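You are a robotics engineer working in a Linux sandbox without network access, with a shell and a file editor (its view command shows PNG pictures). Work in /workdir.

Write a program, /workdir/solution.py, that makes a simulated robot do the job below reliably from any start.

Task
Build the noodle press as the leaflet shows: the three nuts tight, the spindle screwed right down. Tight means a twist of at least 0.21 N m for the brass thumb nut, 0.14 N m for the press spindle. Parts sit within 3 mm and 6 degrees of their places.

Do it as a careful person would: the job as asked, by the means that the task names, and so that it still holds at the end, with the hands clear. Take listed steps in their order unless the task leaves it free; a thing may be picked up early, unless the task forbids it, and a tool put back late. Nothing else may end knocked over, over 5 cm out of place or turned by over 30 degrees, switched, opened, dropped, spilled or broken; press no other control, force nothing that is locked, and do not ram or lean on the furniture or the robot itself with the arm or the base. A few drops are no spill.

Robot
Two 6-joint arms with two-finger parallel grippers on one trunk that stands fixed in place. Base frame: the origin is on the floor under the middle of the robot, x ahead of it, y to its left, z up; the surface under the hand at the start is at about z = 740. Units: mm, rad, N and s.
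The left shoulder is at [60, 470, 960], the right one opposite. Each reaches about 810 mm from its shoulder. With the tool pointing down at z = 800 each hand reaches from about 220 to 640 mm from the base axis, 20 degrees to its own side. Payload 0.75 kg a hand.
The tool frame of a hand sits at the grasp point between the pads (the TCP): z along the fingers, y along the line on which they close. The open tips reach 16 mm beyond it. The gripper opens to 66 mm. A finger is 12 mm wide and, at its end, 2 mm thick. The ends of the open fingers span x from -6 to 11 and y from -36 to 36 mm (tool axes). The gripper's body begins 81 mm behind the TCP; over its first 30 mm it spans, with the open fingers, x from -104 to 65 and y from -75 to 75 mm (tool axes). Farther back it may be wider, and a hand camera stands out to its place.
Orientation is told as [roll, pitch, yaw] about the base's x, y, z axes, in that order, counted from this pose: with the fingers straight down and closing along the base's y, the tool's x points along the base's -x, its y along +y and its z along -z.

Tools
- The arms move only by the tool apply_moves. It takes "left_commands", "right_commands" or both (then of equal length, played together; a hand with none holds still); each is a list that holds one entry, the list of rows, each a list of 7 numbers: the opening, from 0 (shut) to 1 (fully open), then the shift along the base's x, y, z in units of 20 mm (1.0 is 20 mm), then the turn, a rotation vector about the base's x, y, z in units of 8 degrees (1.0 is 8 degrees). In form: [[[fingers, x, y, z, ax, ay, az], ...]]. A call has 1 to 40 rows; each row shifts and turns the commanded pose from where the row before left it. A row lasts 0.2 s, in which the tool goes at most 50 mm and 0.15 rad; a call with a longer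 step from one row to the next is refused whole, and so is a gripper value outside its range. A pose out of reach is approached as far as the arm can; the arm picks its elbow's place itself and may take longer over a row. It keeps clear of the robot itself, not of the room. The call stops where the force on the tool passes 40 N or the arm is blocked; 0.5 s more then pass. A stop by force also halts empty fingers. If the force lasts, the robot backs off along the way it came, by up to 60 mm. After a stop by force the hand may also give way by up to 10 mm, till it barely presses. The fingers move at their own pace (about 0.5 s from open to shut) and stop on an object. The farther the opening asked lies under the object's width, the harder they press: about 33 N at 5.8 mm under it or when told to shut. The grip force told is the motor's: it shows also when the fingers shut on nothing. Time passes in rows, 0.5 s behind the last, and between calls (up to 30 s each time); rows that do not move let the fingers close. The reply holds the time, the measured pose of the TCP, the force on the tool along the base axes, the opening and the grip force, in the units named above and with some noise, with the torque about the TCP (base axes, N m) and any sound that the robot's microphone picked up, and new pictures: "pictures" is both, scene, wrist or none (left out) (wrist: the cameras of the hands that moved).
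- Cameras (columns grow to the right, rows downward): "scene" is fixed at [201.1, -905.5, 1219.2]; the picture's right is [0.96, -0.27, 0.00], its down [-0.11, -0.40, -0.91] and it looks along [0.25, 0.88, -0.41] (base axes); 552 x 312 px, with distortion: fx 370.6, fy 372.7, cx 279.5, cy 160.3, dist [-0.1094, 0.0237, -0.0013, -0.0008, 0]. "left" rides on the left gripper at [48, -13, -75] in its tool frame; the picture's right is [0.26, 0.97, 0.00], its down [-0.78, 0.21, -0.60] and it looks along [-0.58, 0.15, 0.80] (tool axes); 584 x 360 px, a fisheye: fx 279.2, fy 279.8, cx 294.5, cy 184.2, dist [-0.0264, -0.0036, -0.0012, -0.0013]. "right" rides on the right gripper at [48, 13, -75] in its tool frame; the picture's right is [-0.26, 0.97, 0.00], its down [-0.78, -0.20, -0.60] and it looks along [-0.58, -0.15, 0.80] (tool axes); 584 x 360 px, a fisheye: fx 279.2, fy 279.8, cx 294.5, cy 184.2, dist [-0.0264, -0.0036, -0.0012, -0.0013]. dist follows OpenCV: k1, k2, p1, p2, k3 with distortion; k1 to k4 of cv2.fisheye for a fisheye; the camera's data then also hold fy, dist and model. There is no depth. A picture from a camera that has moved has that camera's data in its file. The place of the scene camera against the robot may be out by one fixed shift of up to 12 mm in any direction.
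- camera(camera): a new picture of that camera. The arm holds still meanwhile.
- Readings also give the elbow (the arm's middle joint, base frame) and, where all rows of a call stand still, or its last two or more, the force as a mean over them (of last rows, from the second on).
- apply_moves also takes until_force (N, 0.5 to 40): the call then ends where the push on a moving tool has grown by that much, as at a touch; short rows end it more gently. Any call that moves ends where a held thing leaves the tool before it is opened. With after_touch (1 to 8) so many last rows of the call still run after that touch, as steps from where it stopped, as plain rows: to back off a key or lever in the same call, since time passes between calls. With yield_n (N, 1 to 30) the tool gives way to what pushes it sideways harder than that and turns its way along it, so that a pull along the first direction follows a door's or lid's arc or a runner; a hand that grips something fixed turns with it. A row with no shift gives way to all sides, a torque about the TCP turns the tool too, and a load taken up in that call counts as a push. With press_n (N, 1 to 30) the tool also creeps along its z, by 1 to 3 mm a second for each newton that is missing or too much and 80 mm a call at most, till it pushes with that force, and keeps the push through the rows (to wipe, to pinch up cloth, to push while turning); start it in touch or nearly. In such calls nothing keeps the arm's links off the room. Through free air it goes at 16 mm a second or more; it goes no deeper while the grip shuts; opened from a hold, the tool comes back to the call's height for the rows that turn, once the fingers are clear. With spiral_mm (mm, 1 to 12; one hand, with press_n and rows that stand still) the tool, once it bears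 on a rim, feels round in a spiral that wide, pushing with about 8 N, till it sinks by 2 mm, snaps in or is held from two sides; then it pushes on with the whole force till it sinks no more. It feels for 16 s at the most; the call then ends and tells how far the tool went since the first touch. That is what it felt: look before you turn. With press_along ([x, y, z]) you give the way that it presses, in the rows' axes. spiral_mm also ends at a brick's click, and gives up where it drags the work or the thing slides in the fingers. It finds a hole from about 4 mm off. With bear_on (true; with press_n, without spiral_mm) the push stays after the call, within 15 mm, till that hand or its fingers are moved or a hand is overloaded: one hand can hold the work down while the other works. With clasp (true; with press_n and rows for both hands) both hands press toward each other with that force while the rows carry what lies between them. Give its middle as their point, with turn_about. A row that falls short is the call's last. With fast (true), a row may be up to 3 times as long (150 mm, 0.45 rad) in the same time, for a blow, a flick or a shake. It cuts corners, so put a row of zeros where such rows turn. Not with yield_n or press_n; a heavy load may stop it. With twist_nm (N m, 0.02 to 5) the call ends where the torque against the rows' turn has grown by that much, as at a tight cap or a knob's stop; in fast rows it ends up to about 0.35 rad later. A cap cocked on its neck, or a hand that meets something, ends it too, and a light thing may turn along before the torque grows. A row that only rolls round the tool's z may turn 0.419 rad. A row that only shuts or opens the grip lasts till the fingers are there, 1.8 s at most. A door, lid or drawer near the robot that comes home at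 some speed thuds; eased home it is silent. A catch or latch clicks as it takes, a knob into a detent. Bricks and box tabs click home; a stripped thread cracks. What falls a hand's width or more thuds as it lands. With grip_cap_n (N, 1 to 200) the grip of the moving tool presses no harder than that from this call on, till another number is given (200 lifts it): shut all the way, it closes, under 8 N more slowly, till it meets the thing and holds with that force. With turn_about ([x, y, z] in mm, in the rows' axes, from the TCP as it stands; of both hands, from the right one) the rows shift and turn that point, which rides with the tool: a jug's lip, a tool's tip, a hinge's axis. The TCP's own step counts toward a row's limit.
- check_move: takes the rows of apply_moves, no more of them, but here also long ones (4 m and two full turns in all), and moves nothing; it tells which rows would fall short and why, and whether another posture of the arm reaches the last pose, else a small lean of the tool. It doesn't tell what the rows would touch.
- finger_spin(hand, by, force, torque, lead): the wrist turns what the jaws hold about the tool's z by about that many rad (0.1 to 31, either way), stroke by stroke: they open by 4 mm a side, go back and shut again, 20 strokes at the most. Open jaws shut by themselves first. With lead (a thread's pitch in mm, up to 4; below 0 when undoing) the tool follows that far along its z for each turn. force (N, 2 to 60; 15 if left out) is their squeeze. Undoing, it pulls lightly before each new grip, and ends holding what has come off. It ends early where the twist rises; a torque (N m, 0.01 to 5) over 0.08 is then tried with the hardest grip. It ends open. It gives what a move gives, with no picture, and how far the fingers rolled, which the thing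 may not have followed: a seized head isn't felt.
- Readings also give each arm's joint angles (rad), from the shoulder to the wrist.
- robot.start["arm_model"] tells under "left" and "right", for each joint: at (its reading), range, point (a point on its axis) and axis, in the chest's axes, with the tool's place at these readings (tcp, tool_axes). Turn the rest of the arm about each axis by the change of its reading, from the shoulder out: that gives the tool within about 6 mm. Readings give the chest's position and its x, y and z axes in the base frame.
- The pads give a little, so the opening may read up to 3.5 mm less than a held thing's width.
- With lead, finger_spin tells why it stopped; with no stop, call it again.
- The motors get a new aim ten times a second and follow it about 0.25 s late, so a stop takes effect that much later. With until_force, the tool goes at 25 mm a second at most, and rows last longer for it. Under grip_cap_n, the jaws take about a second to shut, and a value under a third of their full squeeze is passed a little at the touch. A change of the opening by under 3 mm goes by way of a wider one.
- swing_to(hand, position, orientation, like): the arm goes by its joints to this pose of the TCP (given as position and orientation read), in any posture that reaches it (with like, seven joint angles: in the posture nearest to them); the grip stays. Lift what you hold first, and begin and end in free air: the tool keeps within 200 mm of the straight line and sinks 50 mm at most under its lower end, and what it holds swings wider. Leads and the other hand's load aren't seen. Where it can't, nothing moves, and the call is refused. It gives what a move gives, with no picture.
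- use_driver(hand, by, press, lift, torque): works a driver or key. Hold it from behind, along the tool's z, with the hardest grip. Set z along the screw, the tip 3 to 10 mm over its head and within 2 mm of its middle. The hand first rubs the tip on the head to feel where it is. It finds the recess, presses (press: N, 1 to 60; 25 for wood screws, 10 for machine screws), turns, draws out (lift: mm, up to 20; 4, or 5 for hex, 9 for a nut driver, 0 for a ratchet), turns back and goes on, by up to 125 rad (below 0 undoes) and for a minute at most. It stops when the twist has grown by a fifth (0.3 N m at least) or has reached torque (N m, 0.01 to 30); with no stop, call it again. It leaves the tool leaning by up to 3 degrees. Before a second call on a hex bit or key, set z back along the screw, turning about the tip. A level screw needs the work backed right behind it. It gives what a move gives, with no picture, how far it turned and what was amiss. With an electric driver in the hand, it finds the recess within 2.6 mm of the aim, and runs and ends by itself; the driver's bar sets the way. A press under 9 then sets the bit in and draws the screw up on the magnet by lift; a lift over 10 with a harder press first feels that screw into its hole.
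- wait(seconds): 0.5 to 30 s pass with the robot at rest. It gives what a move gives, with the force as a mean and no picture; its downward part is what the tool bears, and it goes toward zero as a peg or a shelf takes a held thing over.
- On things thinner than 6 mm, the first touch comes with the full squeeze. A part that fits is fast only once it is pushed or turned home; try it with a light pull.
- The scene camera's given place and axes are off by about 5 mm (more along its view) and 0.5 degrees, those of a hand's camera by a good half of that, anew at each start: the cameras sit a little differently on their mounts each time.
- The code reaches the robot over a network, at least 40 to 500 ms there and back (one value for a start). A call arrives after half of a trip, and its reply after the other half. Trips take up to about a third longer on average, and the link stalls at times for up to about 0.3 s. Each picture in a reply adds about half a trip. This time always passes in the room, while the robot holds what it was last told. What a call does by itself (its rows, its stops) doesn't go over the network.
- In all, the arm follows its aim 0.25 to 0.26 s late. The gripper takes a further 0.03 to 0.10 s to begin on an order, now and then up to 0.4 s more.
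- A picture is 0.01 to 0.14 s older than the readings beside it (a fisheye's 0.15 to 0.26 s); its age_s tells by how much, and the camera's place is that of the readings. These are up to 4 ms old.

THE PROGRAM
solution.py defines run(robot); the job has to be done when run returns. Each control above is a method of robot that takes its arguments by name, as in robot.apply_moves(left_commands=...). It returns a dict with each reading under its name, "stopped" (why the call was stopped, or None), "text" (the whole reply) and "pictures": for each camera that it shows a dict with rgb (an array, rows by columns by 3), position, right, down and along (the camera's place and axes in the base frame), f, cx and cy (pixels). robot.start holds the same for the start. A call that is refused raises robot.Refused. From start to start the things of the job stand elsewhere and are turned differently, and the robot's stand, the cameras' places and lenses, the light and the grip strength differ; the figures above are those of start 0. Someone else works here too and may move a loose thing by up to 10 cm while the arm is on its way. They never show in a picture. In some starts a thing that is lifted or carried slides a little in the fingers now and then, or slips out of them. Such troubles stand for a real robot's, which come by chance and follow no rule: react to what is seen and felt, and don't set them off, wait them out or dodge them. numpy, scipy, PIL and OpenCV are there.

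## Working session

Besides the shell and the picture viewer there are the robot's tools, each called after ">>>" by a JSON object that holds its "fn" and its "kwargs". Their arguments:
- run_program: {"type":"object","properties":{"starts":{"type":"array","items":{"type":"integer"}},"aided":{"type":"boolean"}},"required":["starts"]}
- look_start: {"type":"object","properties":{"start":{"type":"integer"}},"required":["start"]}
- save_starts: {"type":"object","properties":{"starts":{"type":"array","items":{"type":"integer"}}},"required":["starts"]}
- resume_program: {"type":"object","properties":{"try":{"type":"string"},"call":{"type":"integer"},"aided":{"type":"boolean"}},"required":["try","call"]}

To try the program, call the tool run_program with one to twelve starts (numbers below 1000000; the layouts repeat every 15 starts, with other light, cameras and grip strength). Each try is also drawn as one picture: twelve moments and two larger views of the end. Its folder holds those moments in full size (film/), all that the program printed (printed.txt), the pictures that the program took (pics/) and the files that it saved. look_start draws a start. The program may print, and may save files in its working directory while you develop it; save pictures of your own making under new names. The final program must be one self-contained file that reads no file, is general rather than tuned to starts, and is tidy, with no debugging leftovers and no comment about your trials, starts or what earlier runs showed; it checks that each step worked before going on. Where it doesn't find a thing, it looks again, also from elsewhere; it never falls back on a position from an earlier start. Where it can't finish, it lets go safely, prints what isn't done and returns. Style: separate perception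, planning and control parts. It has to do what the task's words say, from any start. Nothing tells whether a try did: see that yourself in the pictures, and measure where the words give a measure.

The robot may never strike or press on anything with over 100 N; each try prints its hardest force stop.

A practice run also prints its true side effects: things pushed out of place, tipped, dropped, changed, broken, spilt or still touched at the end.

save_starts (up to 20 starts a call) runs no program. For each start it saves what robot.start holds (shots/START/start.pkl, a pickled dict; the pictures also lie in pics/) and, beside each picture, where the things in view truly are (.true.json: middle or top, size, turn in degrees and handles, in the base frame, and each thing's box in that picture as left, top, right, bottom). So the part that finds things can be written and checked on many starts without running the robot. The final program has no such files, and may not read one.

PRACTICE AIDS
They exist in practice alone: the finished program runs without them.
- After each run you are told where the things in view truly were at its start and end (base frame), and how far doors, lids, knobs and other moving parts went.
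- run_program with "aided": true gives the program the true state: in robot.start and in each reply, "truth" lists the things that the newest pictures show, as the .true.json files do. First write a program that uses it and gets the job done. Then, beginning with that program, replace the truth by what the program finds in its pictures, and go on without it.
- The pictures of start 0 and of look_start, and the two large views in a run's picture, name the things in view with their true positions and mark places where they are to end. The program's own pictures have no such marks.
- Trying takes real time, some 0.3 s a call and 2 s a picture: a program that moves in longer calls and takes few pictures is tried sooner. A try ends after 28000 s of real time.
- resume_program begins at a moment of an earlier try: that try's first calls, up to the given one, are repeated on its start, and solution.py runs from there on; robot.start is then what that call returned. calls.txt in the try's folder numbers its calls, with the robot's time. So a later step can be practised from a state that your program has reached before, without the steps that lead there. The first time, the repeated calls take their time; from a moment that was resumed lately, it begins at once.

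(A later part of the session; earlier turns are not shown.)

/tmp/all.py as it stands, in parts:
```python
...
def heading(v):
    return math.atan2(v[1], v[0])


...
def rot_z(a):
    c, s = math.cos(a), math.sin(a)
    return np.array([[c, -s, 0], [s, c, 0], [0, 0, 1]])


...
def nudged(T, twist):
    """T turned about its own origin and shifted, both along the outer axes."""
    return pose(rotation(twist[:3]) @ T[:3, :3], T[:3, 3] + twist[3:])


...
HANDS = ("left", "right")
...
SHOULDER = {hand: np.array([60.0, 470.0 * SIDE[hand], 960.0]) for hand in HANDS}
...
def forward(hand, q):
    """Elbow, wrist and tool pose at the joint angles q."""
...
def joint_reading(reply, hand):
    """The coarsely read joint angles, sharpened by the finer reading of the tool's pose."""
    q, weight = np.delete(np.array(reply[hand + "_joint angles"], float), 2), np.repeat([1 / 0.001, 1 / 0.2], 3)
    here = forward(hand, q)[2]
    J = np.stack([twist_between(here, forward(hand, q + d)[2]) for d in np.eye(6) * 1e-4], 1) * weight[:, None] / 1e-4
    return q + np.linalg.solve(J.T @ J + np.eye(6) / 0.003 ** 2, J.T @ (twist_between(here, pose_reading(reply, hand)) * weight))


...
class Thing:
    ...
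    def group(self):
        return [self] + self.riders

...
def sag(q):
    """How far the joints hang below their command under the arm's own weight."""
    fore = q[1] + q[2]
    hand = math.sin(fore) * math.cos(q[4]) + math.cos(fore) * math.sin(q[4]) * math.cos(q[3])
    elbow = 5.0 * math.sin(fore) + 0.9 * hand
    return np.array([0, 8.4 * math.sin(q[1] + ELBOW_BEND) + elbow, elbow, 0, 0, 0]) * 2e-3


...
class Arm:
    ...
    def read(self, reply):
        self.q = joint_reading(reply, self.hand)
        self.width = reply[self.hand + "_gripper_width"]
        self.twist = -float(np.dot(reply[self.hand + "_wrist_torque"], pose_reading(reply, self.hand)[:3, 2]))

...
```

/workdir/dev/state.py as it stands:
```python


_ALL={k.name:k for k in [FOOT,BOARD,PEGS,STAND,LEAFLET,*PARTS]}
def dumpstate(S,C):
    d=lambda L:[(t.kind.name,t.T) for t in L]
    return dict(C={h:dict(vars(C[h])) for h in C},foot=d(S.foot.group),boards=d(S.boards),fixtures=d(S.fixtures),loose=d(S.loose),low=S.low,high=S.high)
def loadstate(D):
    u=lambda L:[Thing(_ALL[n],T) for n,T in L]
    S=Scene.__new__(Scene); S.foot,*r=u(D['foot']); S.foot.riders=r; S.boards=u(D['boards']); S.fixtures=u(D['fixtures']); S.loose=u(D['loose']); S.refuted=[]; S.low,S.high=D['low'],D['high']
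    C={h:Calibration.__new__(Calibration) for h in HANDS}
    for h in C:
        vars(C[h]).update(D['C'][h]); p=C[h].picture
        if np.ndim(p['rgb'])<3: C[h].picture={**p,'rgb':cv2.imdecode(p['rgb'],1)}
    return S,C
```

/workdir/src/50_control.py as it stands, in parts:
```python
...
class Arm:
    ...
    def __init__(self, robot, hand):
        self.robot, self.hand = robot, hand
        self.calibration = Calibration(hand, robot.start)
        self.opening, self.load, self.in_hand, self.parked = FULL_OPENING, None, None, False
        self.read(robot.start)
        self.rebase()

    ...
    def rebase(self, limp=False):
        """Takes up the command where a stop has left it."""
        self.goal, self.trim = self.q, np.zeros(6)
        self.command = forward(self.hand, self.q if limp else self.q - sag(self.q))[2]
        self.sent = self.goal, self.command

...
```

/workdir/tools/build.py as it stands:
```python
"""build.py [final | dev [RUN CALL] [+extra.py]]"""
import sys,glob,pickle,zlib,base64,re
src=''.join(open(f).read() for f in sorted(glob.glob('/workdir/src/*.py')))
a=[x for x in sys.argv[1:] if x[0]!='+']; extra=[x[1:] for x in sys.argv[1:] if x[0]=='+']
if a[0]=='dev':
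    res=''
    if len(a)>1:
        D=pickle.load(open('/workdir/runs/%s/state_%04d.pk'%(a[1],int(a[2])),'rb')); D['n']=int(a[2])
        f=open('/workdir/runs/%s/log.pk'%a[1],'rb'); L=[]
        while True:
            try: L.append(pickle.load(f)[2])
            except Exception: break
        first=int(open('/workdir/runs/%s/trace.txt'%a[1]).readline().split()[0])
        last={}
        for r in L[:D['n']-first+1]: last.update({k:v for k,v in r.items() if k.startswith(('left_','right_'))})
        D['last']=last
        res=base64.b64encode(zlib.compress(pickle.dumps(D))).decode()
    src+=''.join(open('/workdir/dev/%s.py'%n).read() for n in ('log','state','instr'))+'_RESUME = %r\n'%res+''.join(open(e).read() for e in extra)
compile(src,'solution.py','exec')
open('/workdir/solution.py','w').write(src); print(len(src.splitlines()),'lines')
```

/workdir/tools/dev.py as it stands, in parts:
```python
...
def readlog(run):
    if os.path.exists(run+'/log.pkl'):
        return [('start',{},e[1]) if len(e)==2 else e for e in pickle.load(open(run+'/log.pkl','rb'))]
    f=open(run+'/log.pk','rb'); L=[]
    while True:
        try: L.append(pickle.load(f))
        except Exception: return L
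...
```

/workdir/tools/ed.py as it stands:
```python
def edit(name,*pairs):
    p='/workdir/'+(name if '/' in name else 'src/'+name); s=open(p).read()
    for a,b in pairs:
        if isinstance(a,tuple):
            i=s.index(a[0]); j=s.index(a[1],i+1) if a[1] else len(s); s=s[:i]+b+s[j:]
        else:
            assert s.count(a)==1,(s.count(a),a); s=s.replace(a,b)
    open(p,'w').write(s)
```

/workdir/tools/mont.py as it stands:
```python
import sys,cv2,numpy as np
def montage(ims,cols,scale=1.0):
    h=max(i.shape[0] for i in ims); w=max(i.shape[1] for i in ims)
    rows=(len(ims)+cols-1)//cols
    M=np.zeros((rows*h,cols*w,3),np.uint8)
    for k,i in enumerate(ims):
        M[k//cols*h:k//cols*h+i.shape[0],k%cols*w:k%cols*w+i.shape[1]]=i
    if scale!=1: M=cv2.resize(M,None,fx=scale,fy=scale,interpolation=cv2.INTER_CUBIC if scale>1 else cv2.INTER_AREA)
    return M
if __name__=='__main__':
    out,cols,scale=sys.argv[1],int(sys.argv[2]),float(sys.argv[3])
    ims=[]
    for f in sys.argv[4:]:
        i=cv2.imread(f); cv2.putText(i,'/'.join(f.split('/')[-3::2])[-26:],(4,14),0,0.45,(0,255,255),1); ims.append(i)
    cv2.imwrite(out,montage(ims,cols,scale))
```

```bash
cd /workdir && export OPENBLAS_NUM_THREADS=1 && cat > tools/offs.py <<'E'
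exec(open('/workdir/tools/dev.py').read())
def go(run,verbose=False):
    L=readlog(run); cmd={h:forward(h,joint_reading(L[0][2],h)-sag(joint_reading(L[0][2],h)))[2] for h in HANDS}
    hist={h:[] for h in HANDS}
    for n,(name,k,r) in enumerate(L):
        if name!='apply_moves': continue
        for h in HANDS:
            if h+'_commands' not in k: continue
            rows=np.array(k[h+'_commands'][0]); q=joint_reading(r,h)
            for row in rows: cmd[h]=nudged(cmd[h],np.r_[np.radians(row[4:]*8),row[1:4]*20])
            here=forward(h,q)[2]; rest=forward(h,q-sag(q))[2]
            st=r['stopped'] or ('out of reach' in r['text'])
            out=rot_z(heading(here[:3,3]-SHOULDER[h])).T
            hist[h].append((n,len(rows),out@(rest-cmd[h])[:3,3],out@(here-cmd[h])[:3,3],out@(here-rest)[:3,3],r['stopped'],rows[-1,0],r[h+'_contact_force']))
            if st: cmd[h]=here if 'now the measured' in str(r['stopped']) else rest
    return hist
if __name__=='__main__':
  for run in sys.argv[1:]:
    hist=go('/workdir/runs/'+run)
    for h in HANDS:
        H=hist[h]
        for i,e in enumerate(H):
            if e[5]:
                print(run,h,e[0],e[5][:70])
                for f in H[max(0,i-4):i+5]: print('     ',f[0],f[1],'rest-cmd',f[2].round(1),'here-cmd',f[3].round(1),'sag',f[4].round(1),'open %.2f'%f[6],f[7],'STOP'*bool(f[5]))
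E
python tools/offs.py 024_start120 024_start121 | cut -c1-170
```

```text
024_start120 left 510 stopped in row 23 (left hand): the torque grew by the amount asked; th
      506 8 rest-cmd [-2.9  0.8  1.7] here-cmd [ -6.7   0.7 -12.1] sag [ -3.8  -0.  -13.9] open 0.73 [-2.5, 3.6, -1.6] 
      507 8 rest-cmd [-2.  -0.1  1. ] here-cmd [ -5.8  -0.2 -12.9] sag [ -3.9  -0.  -13.9] open 0.73 [-0.4, 1.4, -0.4] 
      508 1 rest-cmd [-1.8  0.4  1. ] here-cmd [ -5.7   0.3 -12.9] sag [ -3.9  -0.  -13.9] open 0.00 [-0.4, 0.5, 0.5] 
      509 1 rest-cmd [ 1.4 -0.7  7.4] here-cmd [-2.4 -0.8 -6.5] sag [ -3.9  -0.  -13.9] open 0.00 [4.9, -3.1, 7.5] 
      510 28 rest-cmd [ 0.8 -0.3  6.6] here-cmd [-3.1 -0.3 -7.3] sag [ -3.9  -0.  -13.9] open 0.00 [0.3, -0.6, 0.3] STOP
      511 1 rest-cmd [-1.8 -0.4 -3.8] here-cmd [ -5.6  -0.4 -17.7] sag [ -3.9  -0.  -13.9] open 0.00 [-2.2, 3.1, -15.9] 
      512 1 rest-cmd [ 1.4 -1.1  1.4] here-cmd [ -2.3  -1.1 -12.6] sag [ -3.7  -0.  -14. ] open 0.73 [0.2, 0.1, -2.7] 
      513 16 rest-cmd [ 3.4 -1.4 12.5] here-cmd [ 0.  -1.5 -1.7] sag [ -3.4  -0.1 -14.2] open 0.73 [-3.0, 3.4, -1.4] 
      514 8 rest-cmd [ 2.2 -0.9 10.1] here-cmd [-1.3 -1.  -4.1] sag [ -3.5  -0.1 -14.1] open 0.73 [-1.2, 1.5, -1.0] 
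024_start120 left 709 stopped in row 12 (left hand): the torque grew by the amount asked; th
      705 1 rest-cmd [-0.3 -2.  -3.1] here-cmd [ -3.1  -2.  -19.3] sag [ -2.8  -0.  -16.2] open 0.58 [-3.1, 3.8, -1.0] 
      706 17 rest-cmd [ 0.1 -2.3 -5.4] here-cmd [ -2.8  -2.4 -21.6] sag [ -2.9  -0.  -16.2] open 0.58 [1.2, -2.0, 0.1] 
      707 1 rest-cmd [ 1.1 -1.9 -5.5] here-cmd [ -1.8  -1.9 -21.8] sag [ -2.9  -0.  -16.3] open 0.00 [1.7, -1.8, -0.7] 
      708 1 rest-cmd [ 2.6 -1.8  3. ] here-cmd [ -0.3  -1.9 -13.2] sag [ -2.9  -0.  -16.3] open 0.00 [2.1, -4.9, 7.2] 
      709 16 rest-cmd [ 2.3 -0.6  2.7] here-cmd [ -0.6  -0.6 -13.6] sag [ -2.9  -0.  -16.2] open 0.00 [-1.2, 1.1, -0.1] STOP
      710 1 rest-cmd [ 0.6 -0.8 -5.8] here-cmd [ -2.3  -0.8 -22. ] sag [ -2.9  -0.  -16.2] open 0.00 [-2.6, 2.9, -16.4] 
      711 1 rest-cmd [ 2.3 -0.8  3.8] here-cmd [ -0.3  -0.9 -12.5] sag [ -2.6  -0.  -16.3] open 0.58 [-0.5, 0.8, -2.1] 
      712 17 rest-cmd [ 1.1 -2.8  5.7] here-cmd [ -1.3  -2.8 -10.7] sag [ -2.4  -0.  -16.4] open 0.58 [0.2, -0.5, -1.0] 
      713 8 rest-cmd [ 1.8 -2.3 10.8] here-cmd [-0.5 -2.3 -5.6] sag [ -2.3  -0.  -16.4] open 0.58 [-0.7, 0.8, -1.6] 
024_start120 right 432 stopped in row 24 (right hand): the torque grew by the amount asked; t
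      428 1 rest-cmd [ 1.2 -0.5 -4. ] here-cmd [ -2.6  -0.5 -18.3] sag [ -3.8  -0.  -14.3] open 0.73 [0.9, 1.3, -1.2] 
      429 19 rest-cmd [ 1.  -0.4 -3.2] here-cmd [ -2.8  -0.5 -17.5] sag [ -3.8  -0.  -14.3] open 0.73 [-1.2, -1.6, -1.0] 
      430 1 rest-cmd [ 1.9 -0.7 -3.2] here-cmd [ -1.9  -0.7 -17.5] sag [ -3.8  -0.  -14.4] open 0.00 [0.4, -0.3, -0.3] 
      431 1 rest-cmd [ 4.  -1.   7.4] here-cmd [ 0.2 -1.  -6.9] sag [ -3.8  -0.  -14.3] open 0.00 [0.4, -1.0, 8.7] 
      432 28 rest-cmd [ 4.2 -0.2  6.3] here-cmd [ 0.3 -0.2 -8.1] sag [ -3.8  -0.  -14.4] open 0.00 [-0.5, -1.4, -0.2] STOP
      433 1 rest-cmd [ 1.9 -0.  -4.6] here-cmd [ -1.9  -0.  -18.9] sag [ -3.8  -0.  -14.4] open 0.00 [2.7, 4.9, -12.5] 
      434 1 rest-cmd [ 1.7 -0.4  4.7] here-cmd [-1.9 -0.5 -9.6] sag [ -3.6  -0.  -14.4] open 0.73 [0.9, 1.3, -1.3] 
      435 17 rest-cmd [ 1.7 -2.6  7.8] here-cmd [-1.7 -2.6 -6.7] sag [ -3.5  -0.1 -14.4] open 0.73 [2.4, 2.4, -1.1] 
      436 8 rest-cmd [ 3.  -0.   9.5] here-cmd [-0.4 -0.1 -5. ] sag [ -3.4  -0.1 -14.5] open 0.73 [0.5, 1.5, 0.4] 
024_start120 right 580 stopped in row 23 (right hand): the torque grew by the amount asked; t
      576 8 rest-cmd [ 3.6  3.4 13.3] here-cmd [ 0.3  3.3 -3.3] sag [ -3.3  -0.  -16.6] open 0.73 [-4.1, -3.2, -0.7] 
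      577 8 rest-cmd [ 3.5  2.8 10.6] here-cmd [ 0.   2.8 -5.9] sag [ -3.5  -0.  -16.5] open 0.73 [-1.1, -1.4, -0.7] 
      578 1 rest-cmd [ 3.4  2.6 10.8] here-cmd [-0.   2.6 -5.7] sag [ -3.5  -0.  -16.5] open 0.00 [-3.4, -5.3, 0.3] 
      579 1 rest-cmd [ 3.5  1.8 15.9] here-cmd [ 0.   1.7 -0.6] sag [ -3.5  -0.  -16.5] open 0.00 [-1.9, -2.7, 1.5] 
      580 28 rest-cmd [ 1.4 -0.8 14.1] here-cmd [-2.2 -0.8 -2.3] sag [ -3.6   0.  -16.4] open 0.00 [0.2, 1.7, 3.0] STOP
      581 1 rest-cmd [ 0.2 -0.7  5.9] here-cmd [ -3.4  -0.7 -10.5] sag [ -3.6   0.  -16.4] open 0.00 [2.7, 2.6, 0.4] 
      582 1 rest-cmd [ 3.9 -0.6  6.8] here-cmd [ 0.4 -0.6 -9.7] sag [ -3.6   0.  -16.5] open 0.73 [4.9, 5.6, 0.1] 
      583 16 rest-cmd [ 3.9 -2.8 13.6] here-cmd [ 0.6 -2.8 -3. ] sag [ -3.3  -0.  -16.6] open 0.73 [0.9, 2.2, 0.2] 
      584 8 rest-cmd [ 2.9  0.  13.5] here-cmd [-0.4 -0.  -3.1] sag [ -3.3  -0.  -16.6] open 0.73 [-2.2, -2.8, -0.3] 
024_start121 left 598 stopped in row 25 (left hand): the torque grew by the amount asked; th
      594 1 rest-cmd [-1.1  0.  -6.2] here-cmd [ -4.6   0.  -23.4] sag [ -3.5   0.  -17.2] open 0.73 [-0.9, 1.5, -1.5] 
      595 19 rest-cmd [ 0.6 -1.2 -2.1] here-cmd [ -2.8  -1.2 -19.4] sag [ -3.4   0.  -17.3] open 0.73 [-3.3, 4.8, -0.6] 
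      596 1 rest-cmd [ 1.1  0.2 -1.8] here-cmd [ -2.2   0.2 -19.1] sag [ -3.3   0.  -17.3] open 0.00 [-5.6, 5.8, -0.5] 
      597 1 rest-cmd [2.7 0.3 6.3] here-cmd [ -0.6   0.3 -11.1] sag [ -3.4   0.  -17.3] open 0.00 [4.2, -4.3, 8.4] 
      598 28 rest-cmd [1.8 2.9 4.6] here-cmd [ -1.7   2.9 -12.7] sag [ -3.4   0.  -17.3] open 0.00 [-2.0, 1.5, -0.9] STOP
      599 1 rest-cmd [-0.2  2.5  2.8] here-cmd [ -3.4   2.5 -14.5] sag [ -3.2   0.  -17.3] open 0.00 [-1.1, 2.7, -11.4] 
      600 1 rest-cmd [1.1 0.6 6.9] here-cmd [ -2.    0.6 -10.5] sag [ -3.1   0.  -17.3] open 0.73 [-1.0, 1.4, -2.5] 
      601 17 rest-cmd [ 1.4 -2.7  5.9] here-cmd [ -1.6  -2.8 -11.5] sag [ -3.   -0.  -17.4] open 0.73 [2.1, -2.2, -1.8] 
      602 8 rest-cmd [ 3.2  0.8 14.9] here-cmd [ 0.5  0.8 -2.6] sag [ -2.7  -0.  -17.5] open 0.73 [-1.7, 2.7, -0.8] 
024_start121 left 621 stopped in row 4 (left hand): the held thing left the tool; the comman
      617 4 rest-cmd [ 3.8 -5.4 16.3] here-cmd [ 0.6 -5.4 -1. ] sag [ -3.2   0.  -17.3] open 0.00 [-1.0, -0.1, 0.4] 
      618 4 rest-cmd [ 3.6 -5.9 16.3] here-cmd [ 0.4 -5.9 -1.1] sag [ -3.2   0.  -17.3] open 0.00 [-5.7, 4.2, -0.5] 
      619 4 rest-cmd [ 3.8 -6.5 16. ] here-cmd [ 0.6 -6.4 -1.3] sag [ -3.2   0.  -17.4] open 0.00 [-5.8, 4.3, -0.6] 
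      620 4 rest-cmd [ 4.1 -6.9 15.9] here-cmd [ 0.9 -6.9 -1.4] sag [ -3.2   0.  -17.4] open 0.00 [2.9, -7.6, 4.0] 
      621 4 rest-cmd [  4.4 -17.7  17.7] here-cmd [  1.3 -17.7   0.3] sag [ -3.1   0.  -17.4] open 0.00 [-2.4, 3.2, -1.3] STOP
      622 1 rest-cmd [ 2.9 -0.2 20.6] here-cmd [-0.1 -0.2  3.2] sag [ -3.    0.  -17.4] open 0.15 [-4.2, 5.3, -0.5] 
      623 2 rest-cmd [ 2.3  0.1 21.8] here-cmd [1.3 0.1 4.4] sag [ -1.    0.  -17.4] open 0.15 [-4.6, 5.5, -1.5] 
      624 16 rest-cmd [ 6.7 -3.5 16.4] here-cmd [ 5.3 -3.5 10.8] sag [-1.4 -0.  -5.6] open 0.15 [2.7, -2.0, 1.2] 
      634 29 rest-cmd [ 2.6  0.8 19.4] here-cmd [1.2 0.8 2.1] sag [ -1.4   0.  -17.3] open 0.73 [-1.5, 3.3, 0.0] 
024_start121 left 641 stopped in row 3 (left hand): the torque grew by the amount asked; the
      637 8 rest-cmd [ 2.6 -0.5 10. ] here-cmd [ 0.1 -0.5 -7.1] sag [ -2.5   0.  -17.1] open 0.73 [5.6, -7.3, 0.6] 
      638 6 rest-cmd [ 2.1  0.3 13.7] here-cmd [-1.4  0.3 -3.4] sag [ -3.5   0.  -17.1] open 0.73 [-2.8, 3.3, -1.4] 
      639 1 rest-cmd [ 2.6  0.9 14.8] here-cmd [-0.9  0.9 -2.3] sag [ -3.4   0.  -17.1] open 0.00 [1.7, -3.5, 1.6] 
      640 1 rest-cmd [ 4.1  1.  23.5] here-cmd [0.7 1.  6.4] sag [ -3.5   0.  -17.1] open 0.00 [2.9, -3.9, 7.5] 
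      641 28 rest-cmd [ 5.5  0.3 21.4] here-cmd [2.  0.3 4.2] sag [ -3.5  -0.  -17.2] open 0.00 [0.0, 0.9, 1.1] STOP
      642 1 rest-cmd [ 3.8  0.4 12.8] here-cmd [ 0.3  0.4 -4.4] sag [ -3.5  -0.  -17.2] open 0.00 [3.3, -4.0, -0.6] 
      643 1 rest-cmd [ 2.9 -0.7 12.7] here-cmd [-0.6 -0.7 -4.4] sag [ -3.5  -0.  -17.1] open 0.73 [2.5, -3.7, 0.1] 
      644 7 rest-cmd [ 0.6  1.  14.9] here-cmd [-2.9  0.9 -2.1] sag [ -3.5  -0.  -17. ] open 0.73 [-1.2, 1.6, -1.1] 
      645 8 rest-cmd [ 3.2 -0.2 16. ] here-cmd [-0.3 -0.2 -1.2] sag [ -3.4  -0.  -17.1] open 0.73 [3.2, -3.7, 0.9] 
024_start121 right 517 stopped in row 25 (right hand): the torque grew by the amount asked; t
      513 8 rest-cmd [-0.2 -2.9 -1.5] here-cmd [ -4.1  -3.  -14.9] sag [ -3.8  -0.1 -13.4] open 0.73 [1.4, 0.9, -0.1] 
      514 8 rest-cmd [ 0.2 -3.1 -1.3] here-cmd [ -3.7  -3.1 -14.7] sag [ -3.9  -0.1 -13.4] open 0.73 [0.1, -0.6, -1.0] 
      515 1 rest-cmd [ 0.  -3.6 -1.3] here-cmd [ -3.8  -3.7 -14.7] sag [ -3.9  -0.1 -13.4] open 0.00 [0.2, -1.1, 0.1] 
      516 1 rest-cmd [ 1.7 -1.1  7.8] here-cmd [-2.2 -1.2 -5.6] sag [ -3.9  -0.1 -13.4] open 0.00 [-1.5, -1.8, 8.9] 
      517 28 rest-cmd [ 1.7 -0.8  6.6] here-cmd [-2.2 -0.8 -6.8] sag [ -3.9  -0.1 -13.4] open 0.00 [0.2, -0.5, 0.0] STOP
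      518 1 rest-cmd [-0.7 -0.7 -4. ] here-cmd [ -4.6  -0.8 -17.4] sag [ -3.9  -0.1 -13.4] open 0.00 [0.5, 1.3, -11.4] 
      519 1 rest-cmd [ 0.9 -1.1  2.9] here-cmd [ -2.8  -1.2 -10.6] sag [ -3.7  -0.1 -13.5] open 0.73 [0.5, 0.7, -2.3] 
      520 17 rest-cmd [ 2.5 -1.8  9.7] here-cmd [-1.1 -1.9 -3.9] sag [ -3.5  -0.1 -13.6] open 0.73 [-1.5, -1.5, -1.0] 
      521 8 rest-cmd [ 1.7 -0.4  8.2] here-cmd [-1.9 -0.5 -5.4] sag [ -3.6  -0.1 -13.6] open 0.73 [0.4, -0.6, -0.8] 
024_start121 right 731 stopped in row 26 (right hand): the torque grew by the amount asked; t
      727 1 rest-cmd [ 3.2 -2.4  6.9] here-cmd [-0.8 -2.5 -7.4] sag [ -3.9  -0.  -14.3] open 0.73 [2.6, 1.3, -0.9] 
      728 19 rest-cmd [ 5.6 -2.8  9.7] here-cmd [ 1.7 -2.9 -4.7] sag [ -3.9  -0.1 -14.4] open 0.73 [2.0, 1.1, -0.9] 
      729 1 rest-cmd [ 5.7 -1.6  9.6] here-cmd [ 1.8 -1.7 -4.8] sag [ -3.9  -0.1 -14.4] open 0.00 [3.7, 2.7, -0.6] 
      730 1 rest-cmd [ 8.  -1.7 20.3] here-cmd [ 4.1 -1.7  5.9] sag [ -3.9  -0.1 -14.4] open 0.00 [1.7, 0.8, 6.5] 
      731 28 rest-cmd [ 7.3 -1.3 17. ] here-cmd [ 3.3 -1.4  2.6] sag [ -4.   -0.  -14.4] open 0.00 [-1.2, -0.1, 0.3] STOP
      732 1 rest-cmd [ 5.  -1.4  6.3] here-cmd [ 1.  -1.4 -8. ] sag [ -4.   -0.  -14.4] open 0.00 [5.1, 5.6, 0.0] 
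      733 1 rest-cmd [ 4.3 -1.8  6.5] here-cmd [ 0.4 -1.8 -7.8] sag [ -4.   -0.  -14.3] open 0.73 [3.3, 3.0, -1.2] 
      734 17 rest-cmd [ 1.4 -4.1  8.5] here-cmd [-2.5 -4.2 -5.7] sag [ -3.9  -0.1 -14.3] open 0.73 [1.3, 1.5, -0.5] 
      735 8 rest-cmd [ 2.6 -2.5 10.1] here-cmd [-1.2 -2.6 -4.2] sag [ -3.8  -0.1 -14.3] open 0.73 [1.5, 1.1, -0.5] 
024_start121 right 870 stopped in row 5 (right hand): the torque grew by the amount asked; th
      866 1 rest-cmd [ 3.7 -0.2  8.8] here-cmd [ 0.6 -0.2 -6.7] sag [ -3.   -0.  -15.5] open 0.58 [-2.4, -3.3, -1.0] 
      867 17 rest-cmd [ 4.9  0.5 12.4] here-cmd [ 1.9  0.5 -3.2] sag [ -2.9  -0.  -15.6] open 0.58 [-0.3, -1.1, 0.1] 
      868 1 rest-cmd [ 5.2 -0.8 12.4] here-cmd [ 2.3 -0.8 -3.2] sag [ -2.9  -0.  -15.6] open 0.00 [0.0, -0.9, -0.3] 
      869 1 rest-cmd [ 6.6 -0.9 21.4] here-cmd [ 3.7 -0.9  5.8] sag [ -2.9  -0.  -15.6] open 0.00 [1.2, 1.3, 7.4] 
      870 16 rest-cmd [ 6.8 -1.4 20.5] here-cmd [ 3.8 -1.4  4.9] sag [ -3.   -0.  -15.6] open 0.00 [-2.0, -1.2, 0.2] STOP
      871 1 rest-cmd [ 5.1 -1.3 11.3] here-cmd [ 2.  -1.4 -4.2] sag [ -3.   -0.  -15.5] open 0.00 [5.0, 8.1, 1.3] 
      872 1 rest-cmd [ 3.8 -1.2  9.2] here-cmd [ 0.7 -1.2 -6.2] sag [ -3.1  -0.  -15.4] open 0.58 [4.7, 6.8, -0.4] 
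      873 5 rest-cmd [ 3.9 -1.2  9.5] here-cmd [ 0.8 -1.2 -5.9] sag [ -3.1  -0.  -15.4] open 0.58 [4.0, 5.8, 1.1] 
      874 4 rest-cmd [ 2.8 -1.3  9.5] here-cmd [-0.3 -1.3 -5.9] sag [ -3.1  -0.  -15.4] open 0.58 [0.4, 1.2, -0.7] 
```

```bash
cd /workdir && export OPENBLAS_NUM_THREADS=1 && cat > /tmp/o2.py <<'E'
import sys; sys.argv=sys.argv[:1]
exec(open('/workdir/tools/offs.py').read())
import re
res=collections.defaultdict(list)
for run in sorted(glob.glob('/workdir/runs/0[12]*_start*')):
    if not os.path.exists(run+'/log.pk'): continue
    try: hist=go(run)
    except Exception as e: continue
    for h in HANDS:
        H=hist[h]
        for i,e in enumerate(H):
            if e[5]:
                key=re.sub(r'row \d+|left hand|right hand|[\d.]+','',e[5])
                nxt=[]
                for f in H[i+1:i+40]:
                    if f[5]: break
                    if f[1]>=8 and f[6]>0.3: nxt.append(f[2])
                if len(nxt)>=2: res[key].append((os.path.basename(run),e[0],np.median(nxt[:5],0),e[4]))
for k,v in res.items():
    A=np.array([x[2] for x in v]); S=np.array([x[3] for x in v])
    print(len(v),k); print('    as coded: mean',A.mean(0),'sd',A.std(0),' | other way:',(A+S).mean(0),(A+S).std(0), 'sag',S.mean(0))
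    if len(v)<12:
        for x in v: print('        ',x)
E
python /tmp/o2.py | cut -c1-220
```

```text
71 stopped in  (): the held thing left the tool; the commanded pose is now the measured one
    as coded: mean [2.78 0.57 9.35] sd [1.99 2.2  5.34]  | other way: [-0.96  0.61 -5.17] [1.95 2.15 5.08] sag [ -3.74   0.04 -14.53]
151 stopped in  (): the torque grew by the amount asked; the commanded pose is now the measured one
    as coded: mean [ 2.89 -0.18 11.27] sd [0.85 1.19 2.17]  | other way: [-0.81 -0.17 -2.71] [0.81 1.19 1.98] sag [ -3.69   0.01 -13.98]
5 stopped in  (): the force on the tool passed its limit at  N (the readings are from after the stop); the commanded pose is now the measured one
    as coded: mean [2.21 0.16 7.27] sd [2.96 2.02 2.17]  | other way: [-0.91  0.1  -2.5 ] [3.09 1.73 1.96] sag [-3.12 -0.07 -9.77]
         ('019_start61', 429, array([ 4.64,  0.92, 10.39]), array([ -4.17,  -0.07, -13.22]))
         ('019_start69', 231, array([ 1.2 , -0.37,  8.82]), array([ -4.38,   0.14, -11.82]))
         ('021_start76', 235, array([2.77, 0.48, 6.52]), array([ 1.  ,  0.48, -7.47]))
         ('021_start76', 235, array([-2.93, -3.22,  4.07]), array([-2.3 ,  0.15, -4.09]))
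         ('023_start110', 583, array([5.4 , 3.  , 6.54]), array([ -5.76,  -1.04, -12.24]))
1 stopped in  (): the arm was blocked; the commanded pose is now the measured one
    as coded: mean [-1.69 -4.04 -5.85] sd [0. 0. 0.]  | other way: [ -6.61  -4.98 -22.39] [0. 0. 0.] sag [ -4.92  -0.94 -16.54]
         ('021_start82', 466, array([-1.69, -4.04, -5.85]), array([ -4.92,  -0.94, -16.54]))
2 stopped in  (): the force on the tool changed by as much as was asked; the commanded pose now lies on the row's line, as far along as the tool got
    as coded: mean [ 0.78 -0.65 -3.3 ] sd [1.31 0.05 0.59]  | other way: [ -5.28  -0.96 -20.69] [0.15 0.3  2.04] sag [ -6.06  -0.31 -17.39]
         ('022_start99', 257, array([-0.53, -0.59, -2.71]), array([ -4.9 ,  -0.06, -20.02]))
         ('024_start125', 205, array([ 2.09, -0.7 , -3.89]), array([ -7.22,  -0.56, -14.76]))
```

```bash
cd /workdir && export OPENBLAS_NUM_THREADS=1 && cat >> /tmp/o2.py <<'E'
for k,v in res.items():
    if 'held' in k:
        for x in sorted(v,key=lambda x:(x[2]+x[3])[2])[:16]: print(x[0],x[1],(x[2]+x[3]).round(1),x[3].round(1))
        print(np.sort([(x[2]+x[3])[2] for x in v]).round(0))
E
python /tmp/o2.py | cut -c1-220 | tail -20; grep -n "limp" -r src dev tools/mock.py
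```

```text
         ('022_start99', 257, array([-0.53, -0.59, -2.71]), array([ -4.9 ,  -0.06, -20.02]))
         ('024_start125', 205, array([ 2.09, -0.7 , -3.89]), array([ -7.22,  -0.56, -14.76]))
021_start75 307 [ -0.8  -2.8 -15.4] [ -4.2   0.  -15.8]
023_start107 220 [ -2.2  -4.7 -14.3] [ -7.   -0.6 -19.4]
021_start75 290 [ -2.1   2.3 -13.2] [ -4.6  -0.  -16.6]
019_start69 356 [ -1.2  -1.4 -12.8] [ -3.    0.3 -12.4]
022_start101 284 [ -0.1  -1.7 -12.4] [ -4.4  -0.2 -14. ]
022_start91 423 [ -1.8   1.4 -12.3] [ -3.1  -0.2 -19. ]
019_start69 375 [ -0.3  -0.  -12.2] [ -3.    0.1 -14.5]
015_start54 234 [ -2.5  -3.8 -12.2] [ -5.7  -0.5 -14.1]
019_start69 322 [ -1.    2.9 -11.4] [ -2.7   0.3 -14.9]
019_start69 339 [ -0.6   1.3 -11.3] [ -2.8   0.5 -14.5]
022_start98 431 [  3.9   5.7 -10.8] [ -2.    0.1 -18.9]
023_start119 50 [ -1.4   1.2 -10.8] [ -3.7   0.  -14.8]
019_start64 173 [ -1.    0.2 -10.2] [ -5.3   0.1 -15.5]
023_start107 238 [  1.4   6.8 -10.2] [ -2.4  -0.  -18.1]
019_start69 274 [  0.1   1.5 -10. ] [ -3.    0.1 -13.8]
019_start73 300 [-3.5  0.2 -9.9] [ -6.3   0.4 -13.8]
[-15. -14. -13. -13. -12. -12. -12. -12. -11. -11. -11. -11. -10. -10. -10. -10. -10.  -9.  -9.  -9.  -9.  -9.  -8.  -8.  -8.  -7.  -7.  -7.  -7.  -7.  -7.  -6.  -6.  -6.  -5.  -5.  -5.  -5.  -4.
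  -4.  -4.  -4.  -4.  -4.  -3.  -3.  -3.  -3.  -3.  -3.  -3.  -3.  -3.  -1.  -1.  -1.  -0.   0.   1.   1.   2.   2.   2.   2.   2.   2.   2.   3.   4.   4.   7.]
src/50_control.py:40:    def rebase(self, limp=False):
src/50_control.py:43:        self.command = forward(self.hand, self.q if limp else self.q - sag(self.q))[2]
src/50_control.py:162:        self.rebase(limp=True)
src/50_control.py:220:                arm.rebase(limp="now the measured one" in stopped)
```

```bash
cd /workdir && export OPENBLAS_NUM_THREADS=1 && python - <<'E'
exec(open('/workdir/tools/ed.py').read())
edit('50_control.py',("def rebase(self, limp=False):","def rebase(self):"),
("forward(self.hand, self.q if limp else self.q - sag(self.q))[2]","forward(self.hand, self.q - sag(self.q))[2]"),
("self.rebase(limp=True)","self.rebase()"),
("""arm.rebase(limp="now the measured one" in stopped)""","arm.rebase()"))
E
grep -n "stop" tools/mock.py | head -20; ls runs/024_start121/state_* | xargs -n1 basename | tr '\n' ' '; grep -n "SCREW\|tighten" runs/024_start121/trace.txt | cut -c1-200
```

```text
13:    def reply(s,stopped=None,up=0):
14:        r={'stopped':stopped,'text':'','time_s':s.t}
34:        if rng.random()<trouble*0.03: return s.reply('stopped by force')
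state_0027.pk state_0044.pk state_0057.pk state_0072.pk state_0090.pk state_0110.pk state_0135.pk state_0161.pk state_0177.pk state_0203.pk state_0227.pk state_0248.pk state_0270.pk state_0291.pk state_0313.pk state_0326.pk state_0349.pk state_0373.pk state_0394.pk state_0410.pk state_0423.pk state_0465.pk state_0543.pk state_0632.pk state_0675.pk state_0746.pk state_0766.pk 346: 465  996.6 SCREW brass thumb nut (311.2,-38.5,891.6) t0.6 err(0.2,1.5,0.6) t0
365: 540 1144.5    tighten 0.32 2.69:0.04:48.4 2.69:0.09:27.2 2.56:0.31:27.6 2.52:0.33:28.0 2.48:0.27:28.0 2.44:0.30:28.0 2.40:0.15:28.0 2.36:0.14:27.6 2.31:0.15:27.2 2.28:0.17:27.2 2.24:0.23:27.2 2.2
370: 543 1147.2 SCREW brass thumb nut (413.6,25.8,890.5) t0.1 err(-0.4,2.8,-0.5) t0
411: 632 1331.1 SCREW brass thumb nut (413.2,28.3,889.4) t0.1 err(-0.8,4.3,6.4) t0
418: 672 1398.5    tighten 0.38 2.66:0.06:48.4 2.66:0.05:28.0 2.51:0.18:28.0 2.39:0.14:28.0 2.26:0.14:27.6 2.15:0.27:27.6 2.08:0.21:28.0 2.02:0.21:28.0 1.96:0.21:28.0 1.88:0.13:28.0 1.82:0.12:28.0 1.7
423: 675 1401.2 SCREW brass thumb nut (418.8,-92.9,890.1) t0.3 err(0.8,4.1,-0.9) t0
442: 743 1545.7    tighten 0.33 2.65:0.04:48.4 2.65:-0.00:28.0 2.52:0.21:28.0 2.42:0.11:28.0 2.32:0.10:27.6 2.24:0.25:27.6 2.18:0.38:27.6 miss (-2.0,0.8,1.9)(-0.6,0.9,1.1)
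466: 766 1593.6 SCREW press spindle (381.3,-36.1,902.6) t0.4 err(0.3,1.9,-0.4) t0
495: 882 1809.9    tighten 0.46 -0.37:0.08:38.0 -0.37:0.12:21.2 -0.51:0.20:21.2 -0.63:0.18:21.2 -0.75:0.26:21.2 -0.84:0.26:21.2 -0.92:0.27:20.8 -0.99:0.31:20.8 -1.04:0.53:20.8 miss (-2.6,-0.1,0.3)(1.6
```

```bash
cd /workdir && export OPENBLAS_NUM_THREADS=1 && python tools/build.py dev 024_start121 465
```

```text
2621 lines
```

>>> {"fn": "resume_program", "kwargs": {"try": "024_start121", "call": 465, "aided": true}}

```text
start 121: the program ran to its end; ended at 1660 s after 348 calls; force stops 0; side effects: none; picture: runs/026_start121/film.png
truly, at the start (base frame, mm): iron press foot middle [465.0, 0.0, 814.0], turned -90.0 degrees; catch dish middle [339.0, -316.0, 761.0], turned 74.0 degrees; long steel sleeve middle [525.0, 202.0, 780.0], turned 52.0 degrees; short black sleeve middle [343.0, 50.0, 762.0], turned 175.0 degrees; long steel sleeve middle [306.0, 319.0, 780.0], turned -145.0 degrees; short black sleeve middle [288.0, 153.0, 772.0], turned 115.0 degrees; long steel sleeve middle [608.0, 42.0, 770.0], turned -46.0 degrees; short black sleeve middle [305.0, 18.0, 762.0], turned -10.0 degrees; red cup holder middle [528.0, 399.0, 754.0], turned -105.0 degrees; brass noodle cup middle [383.0, -186.0, 775.0], turned -101.0 degrees; piston middle [364.0, 174.0, 781.0], turned -93.0 degrees; blue bridge middle [525.0, -382.0, 762.0], turned -29.0 degrees; brass thumb nut middle [479.0, 190.0, 757.0], turned 152.0 degrees; brass thumb nut middle [464.0, 255.0, 757.0], turned -57.0 degrees; brass thumb nut middle [423.0, 162.0, 757.0], turned 54.0 degrees; press spindle middle [480.0, -169.0, 782.0], turned 21.0 degrees
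truly, at the end (base frame, mm): iron press foot middle [381.0, -39.0, 814.0], turned -148.0 degrees; catch dish middle [381.0, -38.0, 764.0], turned -10.0 degrees; long steel sleeve middle [311.0, -41.0, 783.0], turned 19.0 degrees; short black sleeve middle [417.0, -99.0, 843.0], turned 159.0 degrees; long steel sleeve middle [418.0, -98.0, 783.0], turned 143.0 degrees; short black sleeve middle [311.0, -40.0, 843.0], turned 40.0 degrees; red cup holder middle [390.0, -53.0, 817.0], turned -148.0 degrees; brass noodle cup middle [381.0, -39.0, 818.0], turned -107.0 degrees; piston middle [380.0, -39.0, 828.0], turned 107.0 degrees; blue bridge middle [389.0, -23.0, 878.0], turned -28.0 degrees; brass thumb nut middle [311.0, -41.0, 883.0], turned 103.0 degrees; brass thumb nut middle [418.0, -98.0, 883.0], turned -126.0 degrees; brass thumb nut middle [414.0, 23.0, 883.0], turned 24.0 degrees; press spindle middle [381.0, -38.0, 894.0], turned -76.0 degrees; press parts board middle [448.0, -282.0, 756.0], turned -91.0 degrees; press parts board middle [459.0, 263.0, 751.0], turned -93.0 degrees
A brass thumb nut is home, tightened with 0.40 N m.
A brass thumb nut is home, tightened with 0.44 N m.
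A brass thumb nut is home, tightened with 0.35 N m.
The right hand has put a press spindle in its place.
A press spindle is home, tightened with 0.41 N m.
The noodle press is built.
```

```bash
cd /workdir && export OPENBLAS_NUM_THREADS=1 && grep -n "limp" -r src; grep -n "SCREW\|tighten\|stopped\|SETBACK" runs/026_start121/trace.txt | cut -c1-330; echo; grep -A3 "stopped:" runs/026_start121/trace.txt | grep close | cut -c1-200; echo old; grep -A3 "stopped:" runs/024_start121/trace.txt | grep close | cut -c1-200; echo; for r in 026_start121 024_start121; do echo $r; grep "tighten" runs/$r/trace.txt | sed 's/.*miss/miss/'; done
```

```text
2: 465  996.6 SCREW brass thumb nut (311.2,-38.5,891.6) t0.6 err(0.2,1.5,0.6) t0
19: 511 1095.2    stopped: stopped in row 25 (right hand): the torque grew by the amount asked; the commanded pose is now the measured one ['-0.30'] {'twist_nm': 0.19}
21: 542 1139.6    tighten 0.40 2.72:0.06:48.4 2.72:0.11:27.2 2.58:0.37:27.6 2.54:0.30:27.6 2.50:0.33:28.0 2.46:0.34:28.0 2.42:0.31:28.0 2.38:0.27:28.0 2.33:0.19:27.6 2.29:0.25:27.6 2.25:0.20:27.2 2.21:0.27:27.2 2.18:0.25:27.2 2.13:0.28:27.2 2.08:0.12:27.2 2.05:0.17:27.2 2.01:0.19:27.2 1.97:0.26:27.2 1.93:0.15:26.8 1.89:0.34:26.8
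26: 545 1142.7 SCREW brass thumb nut (414.0,25.9,890.7) t0.2 err(0.0,2.9,-0.3) t0
43: 593 1251.2    stopped: stopped in row 27 (left hand): the torque grew by the amount asked; the commanded pose is now the measured one ['-0.17'] {'twist_nm': 0.19}
45: 617 1287.8    tighten 0.44 2.74:0.04:48.4 2.74:0.01:28.0 2.60:0.21:28.0 2.51:0.30:28.0 2.47:0.09:27.6 2.43:0.19:27.6 2.39:0.16:27.2 2.35:0.22:27.2 2.31:0.23:27.2 2.28:0.22:27.2 2.24:0.23:27.2 2.19:0.12:26.8 2.16:0.26:26.4 2.12:0.34:26.4 2.07:0.08:26.8 2.03:0.13:26.8 1.99:0.23:26.8 1.95:0.25:26.8 1.92:0.48:26.8 miss (-2.1,-4.
50: 620 1290.5 SCREW brass thumb nut (417.9,-93.3,890.4) t0.1 err(-0.1,4.7,-0.6) t0
67: 668 1396.0    stopped: stopped in row 23 (right hand): the torque grew by the amount asked; the commanded pose is now the measured one ['-0.24'] {'twist_nm': 0.19}
69: 689 1426.5    tighten 0.35 2.70:0.04:48.4 2.70:0.06:27.2 2.56:0.25:27.2 2.49:0.30:27.2 2.45:0.31:27.6 2.41:0.30:27.6 2.37:0.22:27.6 2.33:0.10:27.6 2.28:0.30:27.2 2.25:0.32:27.2 2.21:0.23:27.2 2.17:0.17:26.8 2.13:0.22:26.8 2.09:0.24:26.8 2.05:0.24:26.8 2.01:0.10:26.4 1.98:0.35:26.4 1.94:0.40:26.4 miss (7.1,-2.6,0.2)(-0.0,-0.8
94: 714 1476.5 SCREW press spindle (381.4,-36.6,902.3) t0.4 err(0.4,1.4,-0.7) t0
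121: 796 1626.9    stopped: stopped in row 7 (right hand): the torque grew by the amount asked; the commanded pose is now the measured one ['-0.23'] {'twist_nm': 0.145}
123: 809 1648.8    tighten 0.41 2.32:0.06:38.0 2.31:0.17:20.8 2.18:0.22:20.8 2.08:0.31:21.2 2.05:0.28:21.2 2.00:0.34:21.2 1.97:0.46:21.2 miss (0.1,0.1,1.0)(0.0,-0.6,1.2)

 516 1103.8    close True w27.2 miss (0.3,-0.2,-0.3)(0.1,0.2,1.2)
 600 1264.3    close True w28.0 miss (0.7,-1.5,0.8)(-0.1,-0.3,0.3)
 673 1404.2    close True w27.2 miss (1.9,0.7,-0.0)(-0.2,-0.1,0.1)
 804 1641.6    close True w20.8 miss (-0.6,-0.3,1.1)(0.1,-0.2,0.1)
old
 525 1123.7    close True w27.2 miss (0.9,0.5,4.5)(0.1,-0.2,-0.1)
 606 1285.4    close True w28.0 miss (-0.1,-0.5,5.5)(-0.1,0.0,0.0)
 649 1366.3    close True w28.0 miss (0.6,-1.0,5.0)(-0.2,-0.1,0.2)
 738 1538.1    close True w28.0 miss (0.4,0.2,0.8)(-0.1,-0.0,0.1)
 875 1799.3    close True w21.2 miss (0.4,-0.9,-0.2)(2.4,-0.2,0.1)

026_start121
miss (8.2,-4.1,0.1)(0.0,-0.6,1.3)
miss (-2.1,-4.8,0.8)(-1.1,-0.6,1.0)
miss (7.1,-2.6,0.2)(-0.0,-0.8,0.7)
miss (0.1,0.1,1.0)(0.0,-0.6,1.2)
024_start121
miss (8.4,-1.1,5.1)(0.1,-0.2,-0.4)
miss (-5.8,-2.0,4.9)(-0.9,2.8,0.5)
miss (-2.0,0.8,1.9)(-0.6,0.9,1.1)
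miss (-2.6,-0.1,0.3)(1.6,-0.8,1.4)
```

```bash
cd /workdir && export OPENBLAS_NUM_THREADS=1 && python - <<'E'
import glob,re,numpy as np
noise=[]
for f in sorted(glob.glob('runs/02[46]_start*/trace.txt')):
    stop=None
    for l in open(f):
        m=re.search(r"stopped:.*torque grew.*\['(-?[\d.]+)'\]",l)
        if m: stop=float(m.group(1))
        if ' tighten ' in l:
            s=[tuple(map(float,x.split(':'))) for x in re.findall(r'-?[\d.]+:-?[\d.]+:[\d.]+',l)]
            fr=max(s[0][1],0); t=np.array([x[1] for x in s[2:]])-fr
            top=np.sort(t)[::-1]
            print(f[5:17],'nut ' if s[0][2]>45 else 'spin','fric %.2f'%s[0][1],'n %2d'%len(t),'first6 max %.2f'%t[:6].max(),'top3',top[:3].round(2),'after stop',stop,re.search(r'miss \([^)]*\)',l).group(0))
E
```

```text
024_start120 nut  fric 0.04 n  9 first6 max 0.22 top3 [0.36 0.27 0.24] after stop -0.25 miss (-1.9,0.2,4.0)
024_start120 nut  fric 0.04 n  4 first6 max 0.36 top3 [0.36 0.29 0.28] after stop -0.25 miss (0.3,3.0,0.7)
024_start120 nut  fric 0.03 n  7 first6 max 0.30 top3 [0.32 0.3  0.29] after stop -0.2 miss (1.3,-1.0,1.4)
024_start120 spin fric 0.09 n  6 first6 max 0.39 top3 [0.39 0.23 0.23] after stop -0.26 miss (3.0,-1.0,8.9)
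024_start121 nut  fric 0.04 n 15 first6 max 0.29 top3 [0.31 0.29 0.27] after stop -0.26 miss (8.4,-1.1,5.1)
024_start121 nut  fric 0.06 n 23 first6 max 0.21 top3 [0.38 0.3  0.24] after stop -0.21 miss (-5.8,-2.0,4.9)
024_start121 nut  fric 0.04 n  5 first6 max 0.34 top3 [0.34 0.21 0.17] after stop -0.22 miss (-2.0,0.8,1.9)
024_start121 spin fric 0.08 n  7 first6 max 0.23 top3 [0.45 0.23 0.19] after stop -0.23 miss (-2.6,-0.1,0.3)
024_start124 nut  fric 0.07 n  5 first6 max 0.33 top3 [0.33 0.3  0.3 ] after stop -0.2 miss (-1.7,-1.0,1.0)
024_start124 nut  fric 0.02 n  3 first6 max 0.37 top3 [0.37 0.29 0.28] after stop -0.28 miss (-0.4,-1.5,8.8)
024_start124 nut  fric 0.05 n  5 first6 max 0.33 top3 [0.33 0.26 0.22] after stop -0.19 miss (0.5,0.1,2.3)
024_start124 spin fric 0.05 n 17 first6 max 0.28 top3 [0.5  0.31 0.28] after stop -0.21 miss (0.7,-0.3,5.3)
024_start125 nut  fric 0.08 n  6 first6 max 0.36 top3 [0.36 0.31 0.28] after stop -0.21 miss (-0.0,0.2,2.3)
024_start125 nut  fric 0.05 n  6 first6 max 0.33 top3 [0.33 0.31 0.29] after stop -0.28 miss (-1.3,0.2,-0.5)
024_start125 nut  fric 0.05 n  3 first6 max 0.35 top3 [0.35 0.28 0.26] after stop -0.31 miss (0.5,0.2,3.1)
024_start125 spin fric 0.05 n  7 first6 max 0.28 top3 [0.38 0.28 0.26] after stop -0.29 miss (0.1,0.3,3.8)
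024_start127 nut  fric 0.02 n  4 first6 max 0.39 top3 [0.39 0.29 0.23] after stop -0.24 miss (0.5,0.2,2.6)
024_start127 nut  fric 0.03 n  3 first6 max 0.34 top3 [0.34 0.27 0.15] after stop -0.15 miss (-0.3,0.1,-0.8)
024_start127 nut  fric 0.02 n  7 first6 max 0.29 top3 [0.35 0.29 0.29] after stop -0.18 miss (-2.3,0.7,1.6)
024_start127 spin fric 0.02 n  4 first6 max 0.32 top3 [0.32 0.28 0.27] after stop -0.18 miss (0.3,0.4,3.4)
024_start128 nut  fric 0.08 n 18 first6 max 0.31 top3 [0.36 0.31 0.31] after stop -0.24 miss (-6.5,-5.0,4.0)
024_start128 nut  fric -0.00 n  3 first6 max 0.33 top3 [0.33 0.3  0.23] after stop -0.27 miss (0.2,0.2,2.1)
024_start128 nut  fric 0.04 n  6 first6 max 0.39 top3 [0.39 0.32 0.29] after stop -0.21 miss (0.5,0.3,3.7)
024_start128 spin fric 0.05 n  7 first6 max 0.28 top3 [0.35 0.28 0.27] after stop -0.21 miss (-0.7,-0.3,-0.3)
024_start129 nut  fric 0.02 n  3 first6 max 0.36 top3 [0.36 0.32 0.25] after stop -0.26 miss (-0.4,0.1,2.4)
024_start129 nut  fric 0.03 n  5 first6 max 0.34 top3 [0.34 0.27 0.26] after stop -0.27 miss (-0.1,-0.8,-1.9)
024_start129 nut  fric 0.05 n  4 first6 max 0.34 top3 [0.34 0.29 0.28] after stop -0.19 miss (-0.0,-0.1,-0.7)
024_start129 spin fric 0.05 n 14 first6 max 0.26 top3 [0.57 0.28 0.26] after stop -0.29 miss (0.8,0.7,0.2)
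024_start130 nut  fric 0.04 n  2 first6 max 0.32 top3 [0.32 0.31] after stop -0.32 miss (0.3,-0.5,3.6)
024_start130 nut  fric 0.04 n  5 first6 max 0.33 top3 [0.33 0.29 0.28] after stop -0.27 miss (0.4,2.0,3.8)
024_start130 nut  fric 0.04 n 13 first6 max 0.25 top3 [0.34 0.27 0.25] after stop -0.3 miss (0.8,0.2,2.8)
024_start130 spin fric 0.04 n 16 first6 max 0.26 top3 [0.41 0.28 0.26] after stop -0.28 miss (1.2,1.4,0.7)
024_start131 nut  fric 0.06 n 58 first6 max 0.28 top3 [0.35 0.29 0.28] after stop -0.16 miss (-2.1,-5.3,4.2)
024_start131 nut  fric 0.01 n  2 first6 max 0.34 top3 [0.34 0.32] after stop -0.24 miss (-1.9,0.5,-0.4)
024_start131 nut  fric 0.04 n  1 first6 max 0.38 top3 [0.38] after stop -0.25 miss (1.2,0.5,2.4)
024_start131 spin fric 0.06 n  5 first6 max 0.49 top3 [0.49 0.26 0.25] after stop -0.18 miss (1.0,0.8,0.0)
024_start132 nut  fric 0.07 n  5 first6 max 0.34 top3 [0.34 0.31 0.3 ] after stop -0.29 miss (-2.8,-0.7,0.6)
024_start132 nut  fric 0.04 n  3 first6 max 0.33 top3 [0.33 0.32 0.3 ] after stop -0.27 miss (-1.0,0.1,1.1)
024_start132 nut  fric 0.04 n  6 first6 max 0.34 top3 [0.34 0.29 0.28] after stop -0.26 miss (0.7,0.2,0.1)
024_start132 spin fric 0.04 n  9 first6 max 0.28 top3 [0.45 0.29 0.28] after stop -0.25 miss (-1.4,-0.6,2.0)
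024_start133 nut  fric 0.08 n  4 first6 max 0.33 top3 [0.33 0.29 0.29] after stop -0.25 miss (0.5,-0.1,2.5)
024_start133 nut  fric 0.06 n  5 first6 max 0.38 top3 [0.38 0.31 0.28] after stop -0.29 miss (1.4,0.6,3.9)
024_start133 nut  fric 0.08 n  3 first6 max 0.33 top3 [0.33 0.3  0.21] after stop -0.28 miss (-0.2,0.7,-2.7)
024_start133 spin fric 0.07 n  5 first6 max 0.32 top3 [0.32 0.22 0.21] after stop -0.22 miss (-0.3,0.4,2.8)
024_start134 nut  fric 0.06 n  6 first6 max 0.32 top3 [0.32 0.32 0.28] after stop -0.25 miss (-2.4,-0.4,3.9)
024_start134 nut  fric 0.06 n 12 first6 max 0.24 top3 [0.32 0.29 0.26] after stop -0.25 miss (-3.3,1.0,-0.4)
024_start134 nut  fric 0.01 n  5 first6 max 0.33 top3 [0.33 0.3  0.3 ] after stop -0.24 miss (-0.0,0.1,-0.8)
024_start134 spin fric 0.04 n 12 first6 max 0.27 top3 [0.36 0.27 0.27] after stop -0.14 miss (0.7,0.6,-0.3)
026_start121 nut  fric 0.06 n 26 first6 max 0.31 top3 [0.4  0.31 0.31] after stop -0.3 miss (8.2,-4.1,0.1)
026_start121 nut  fric 0.04 n 17 first6 max 0.26 top3 [0.44 0.3  0.26] after stop -0.17 miss (-2.1,-4.8,0.8)
026_start121 nut  fric 0.04 n 16 first6 max 0.27 top3 [0.36 0.31 0.28] after stop -0.24 miss (7.1,-2.6,0.2)
026_start121 spin fric 0.06 n  5 first6 max 0.40 top3 [0.4  0.28 0.25] after stop -0.23 miss (0.1,0.1,1.0)
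```

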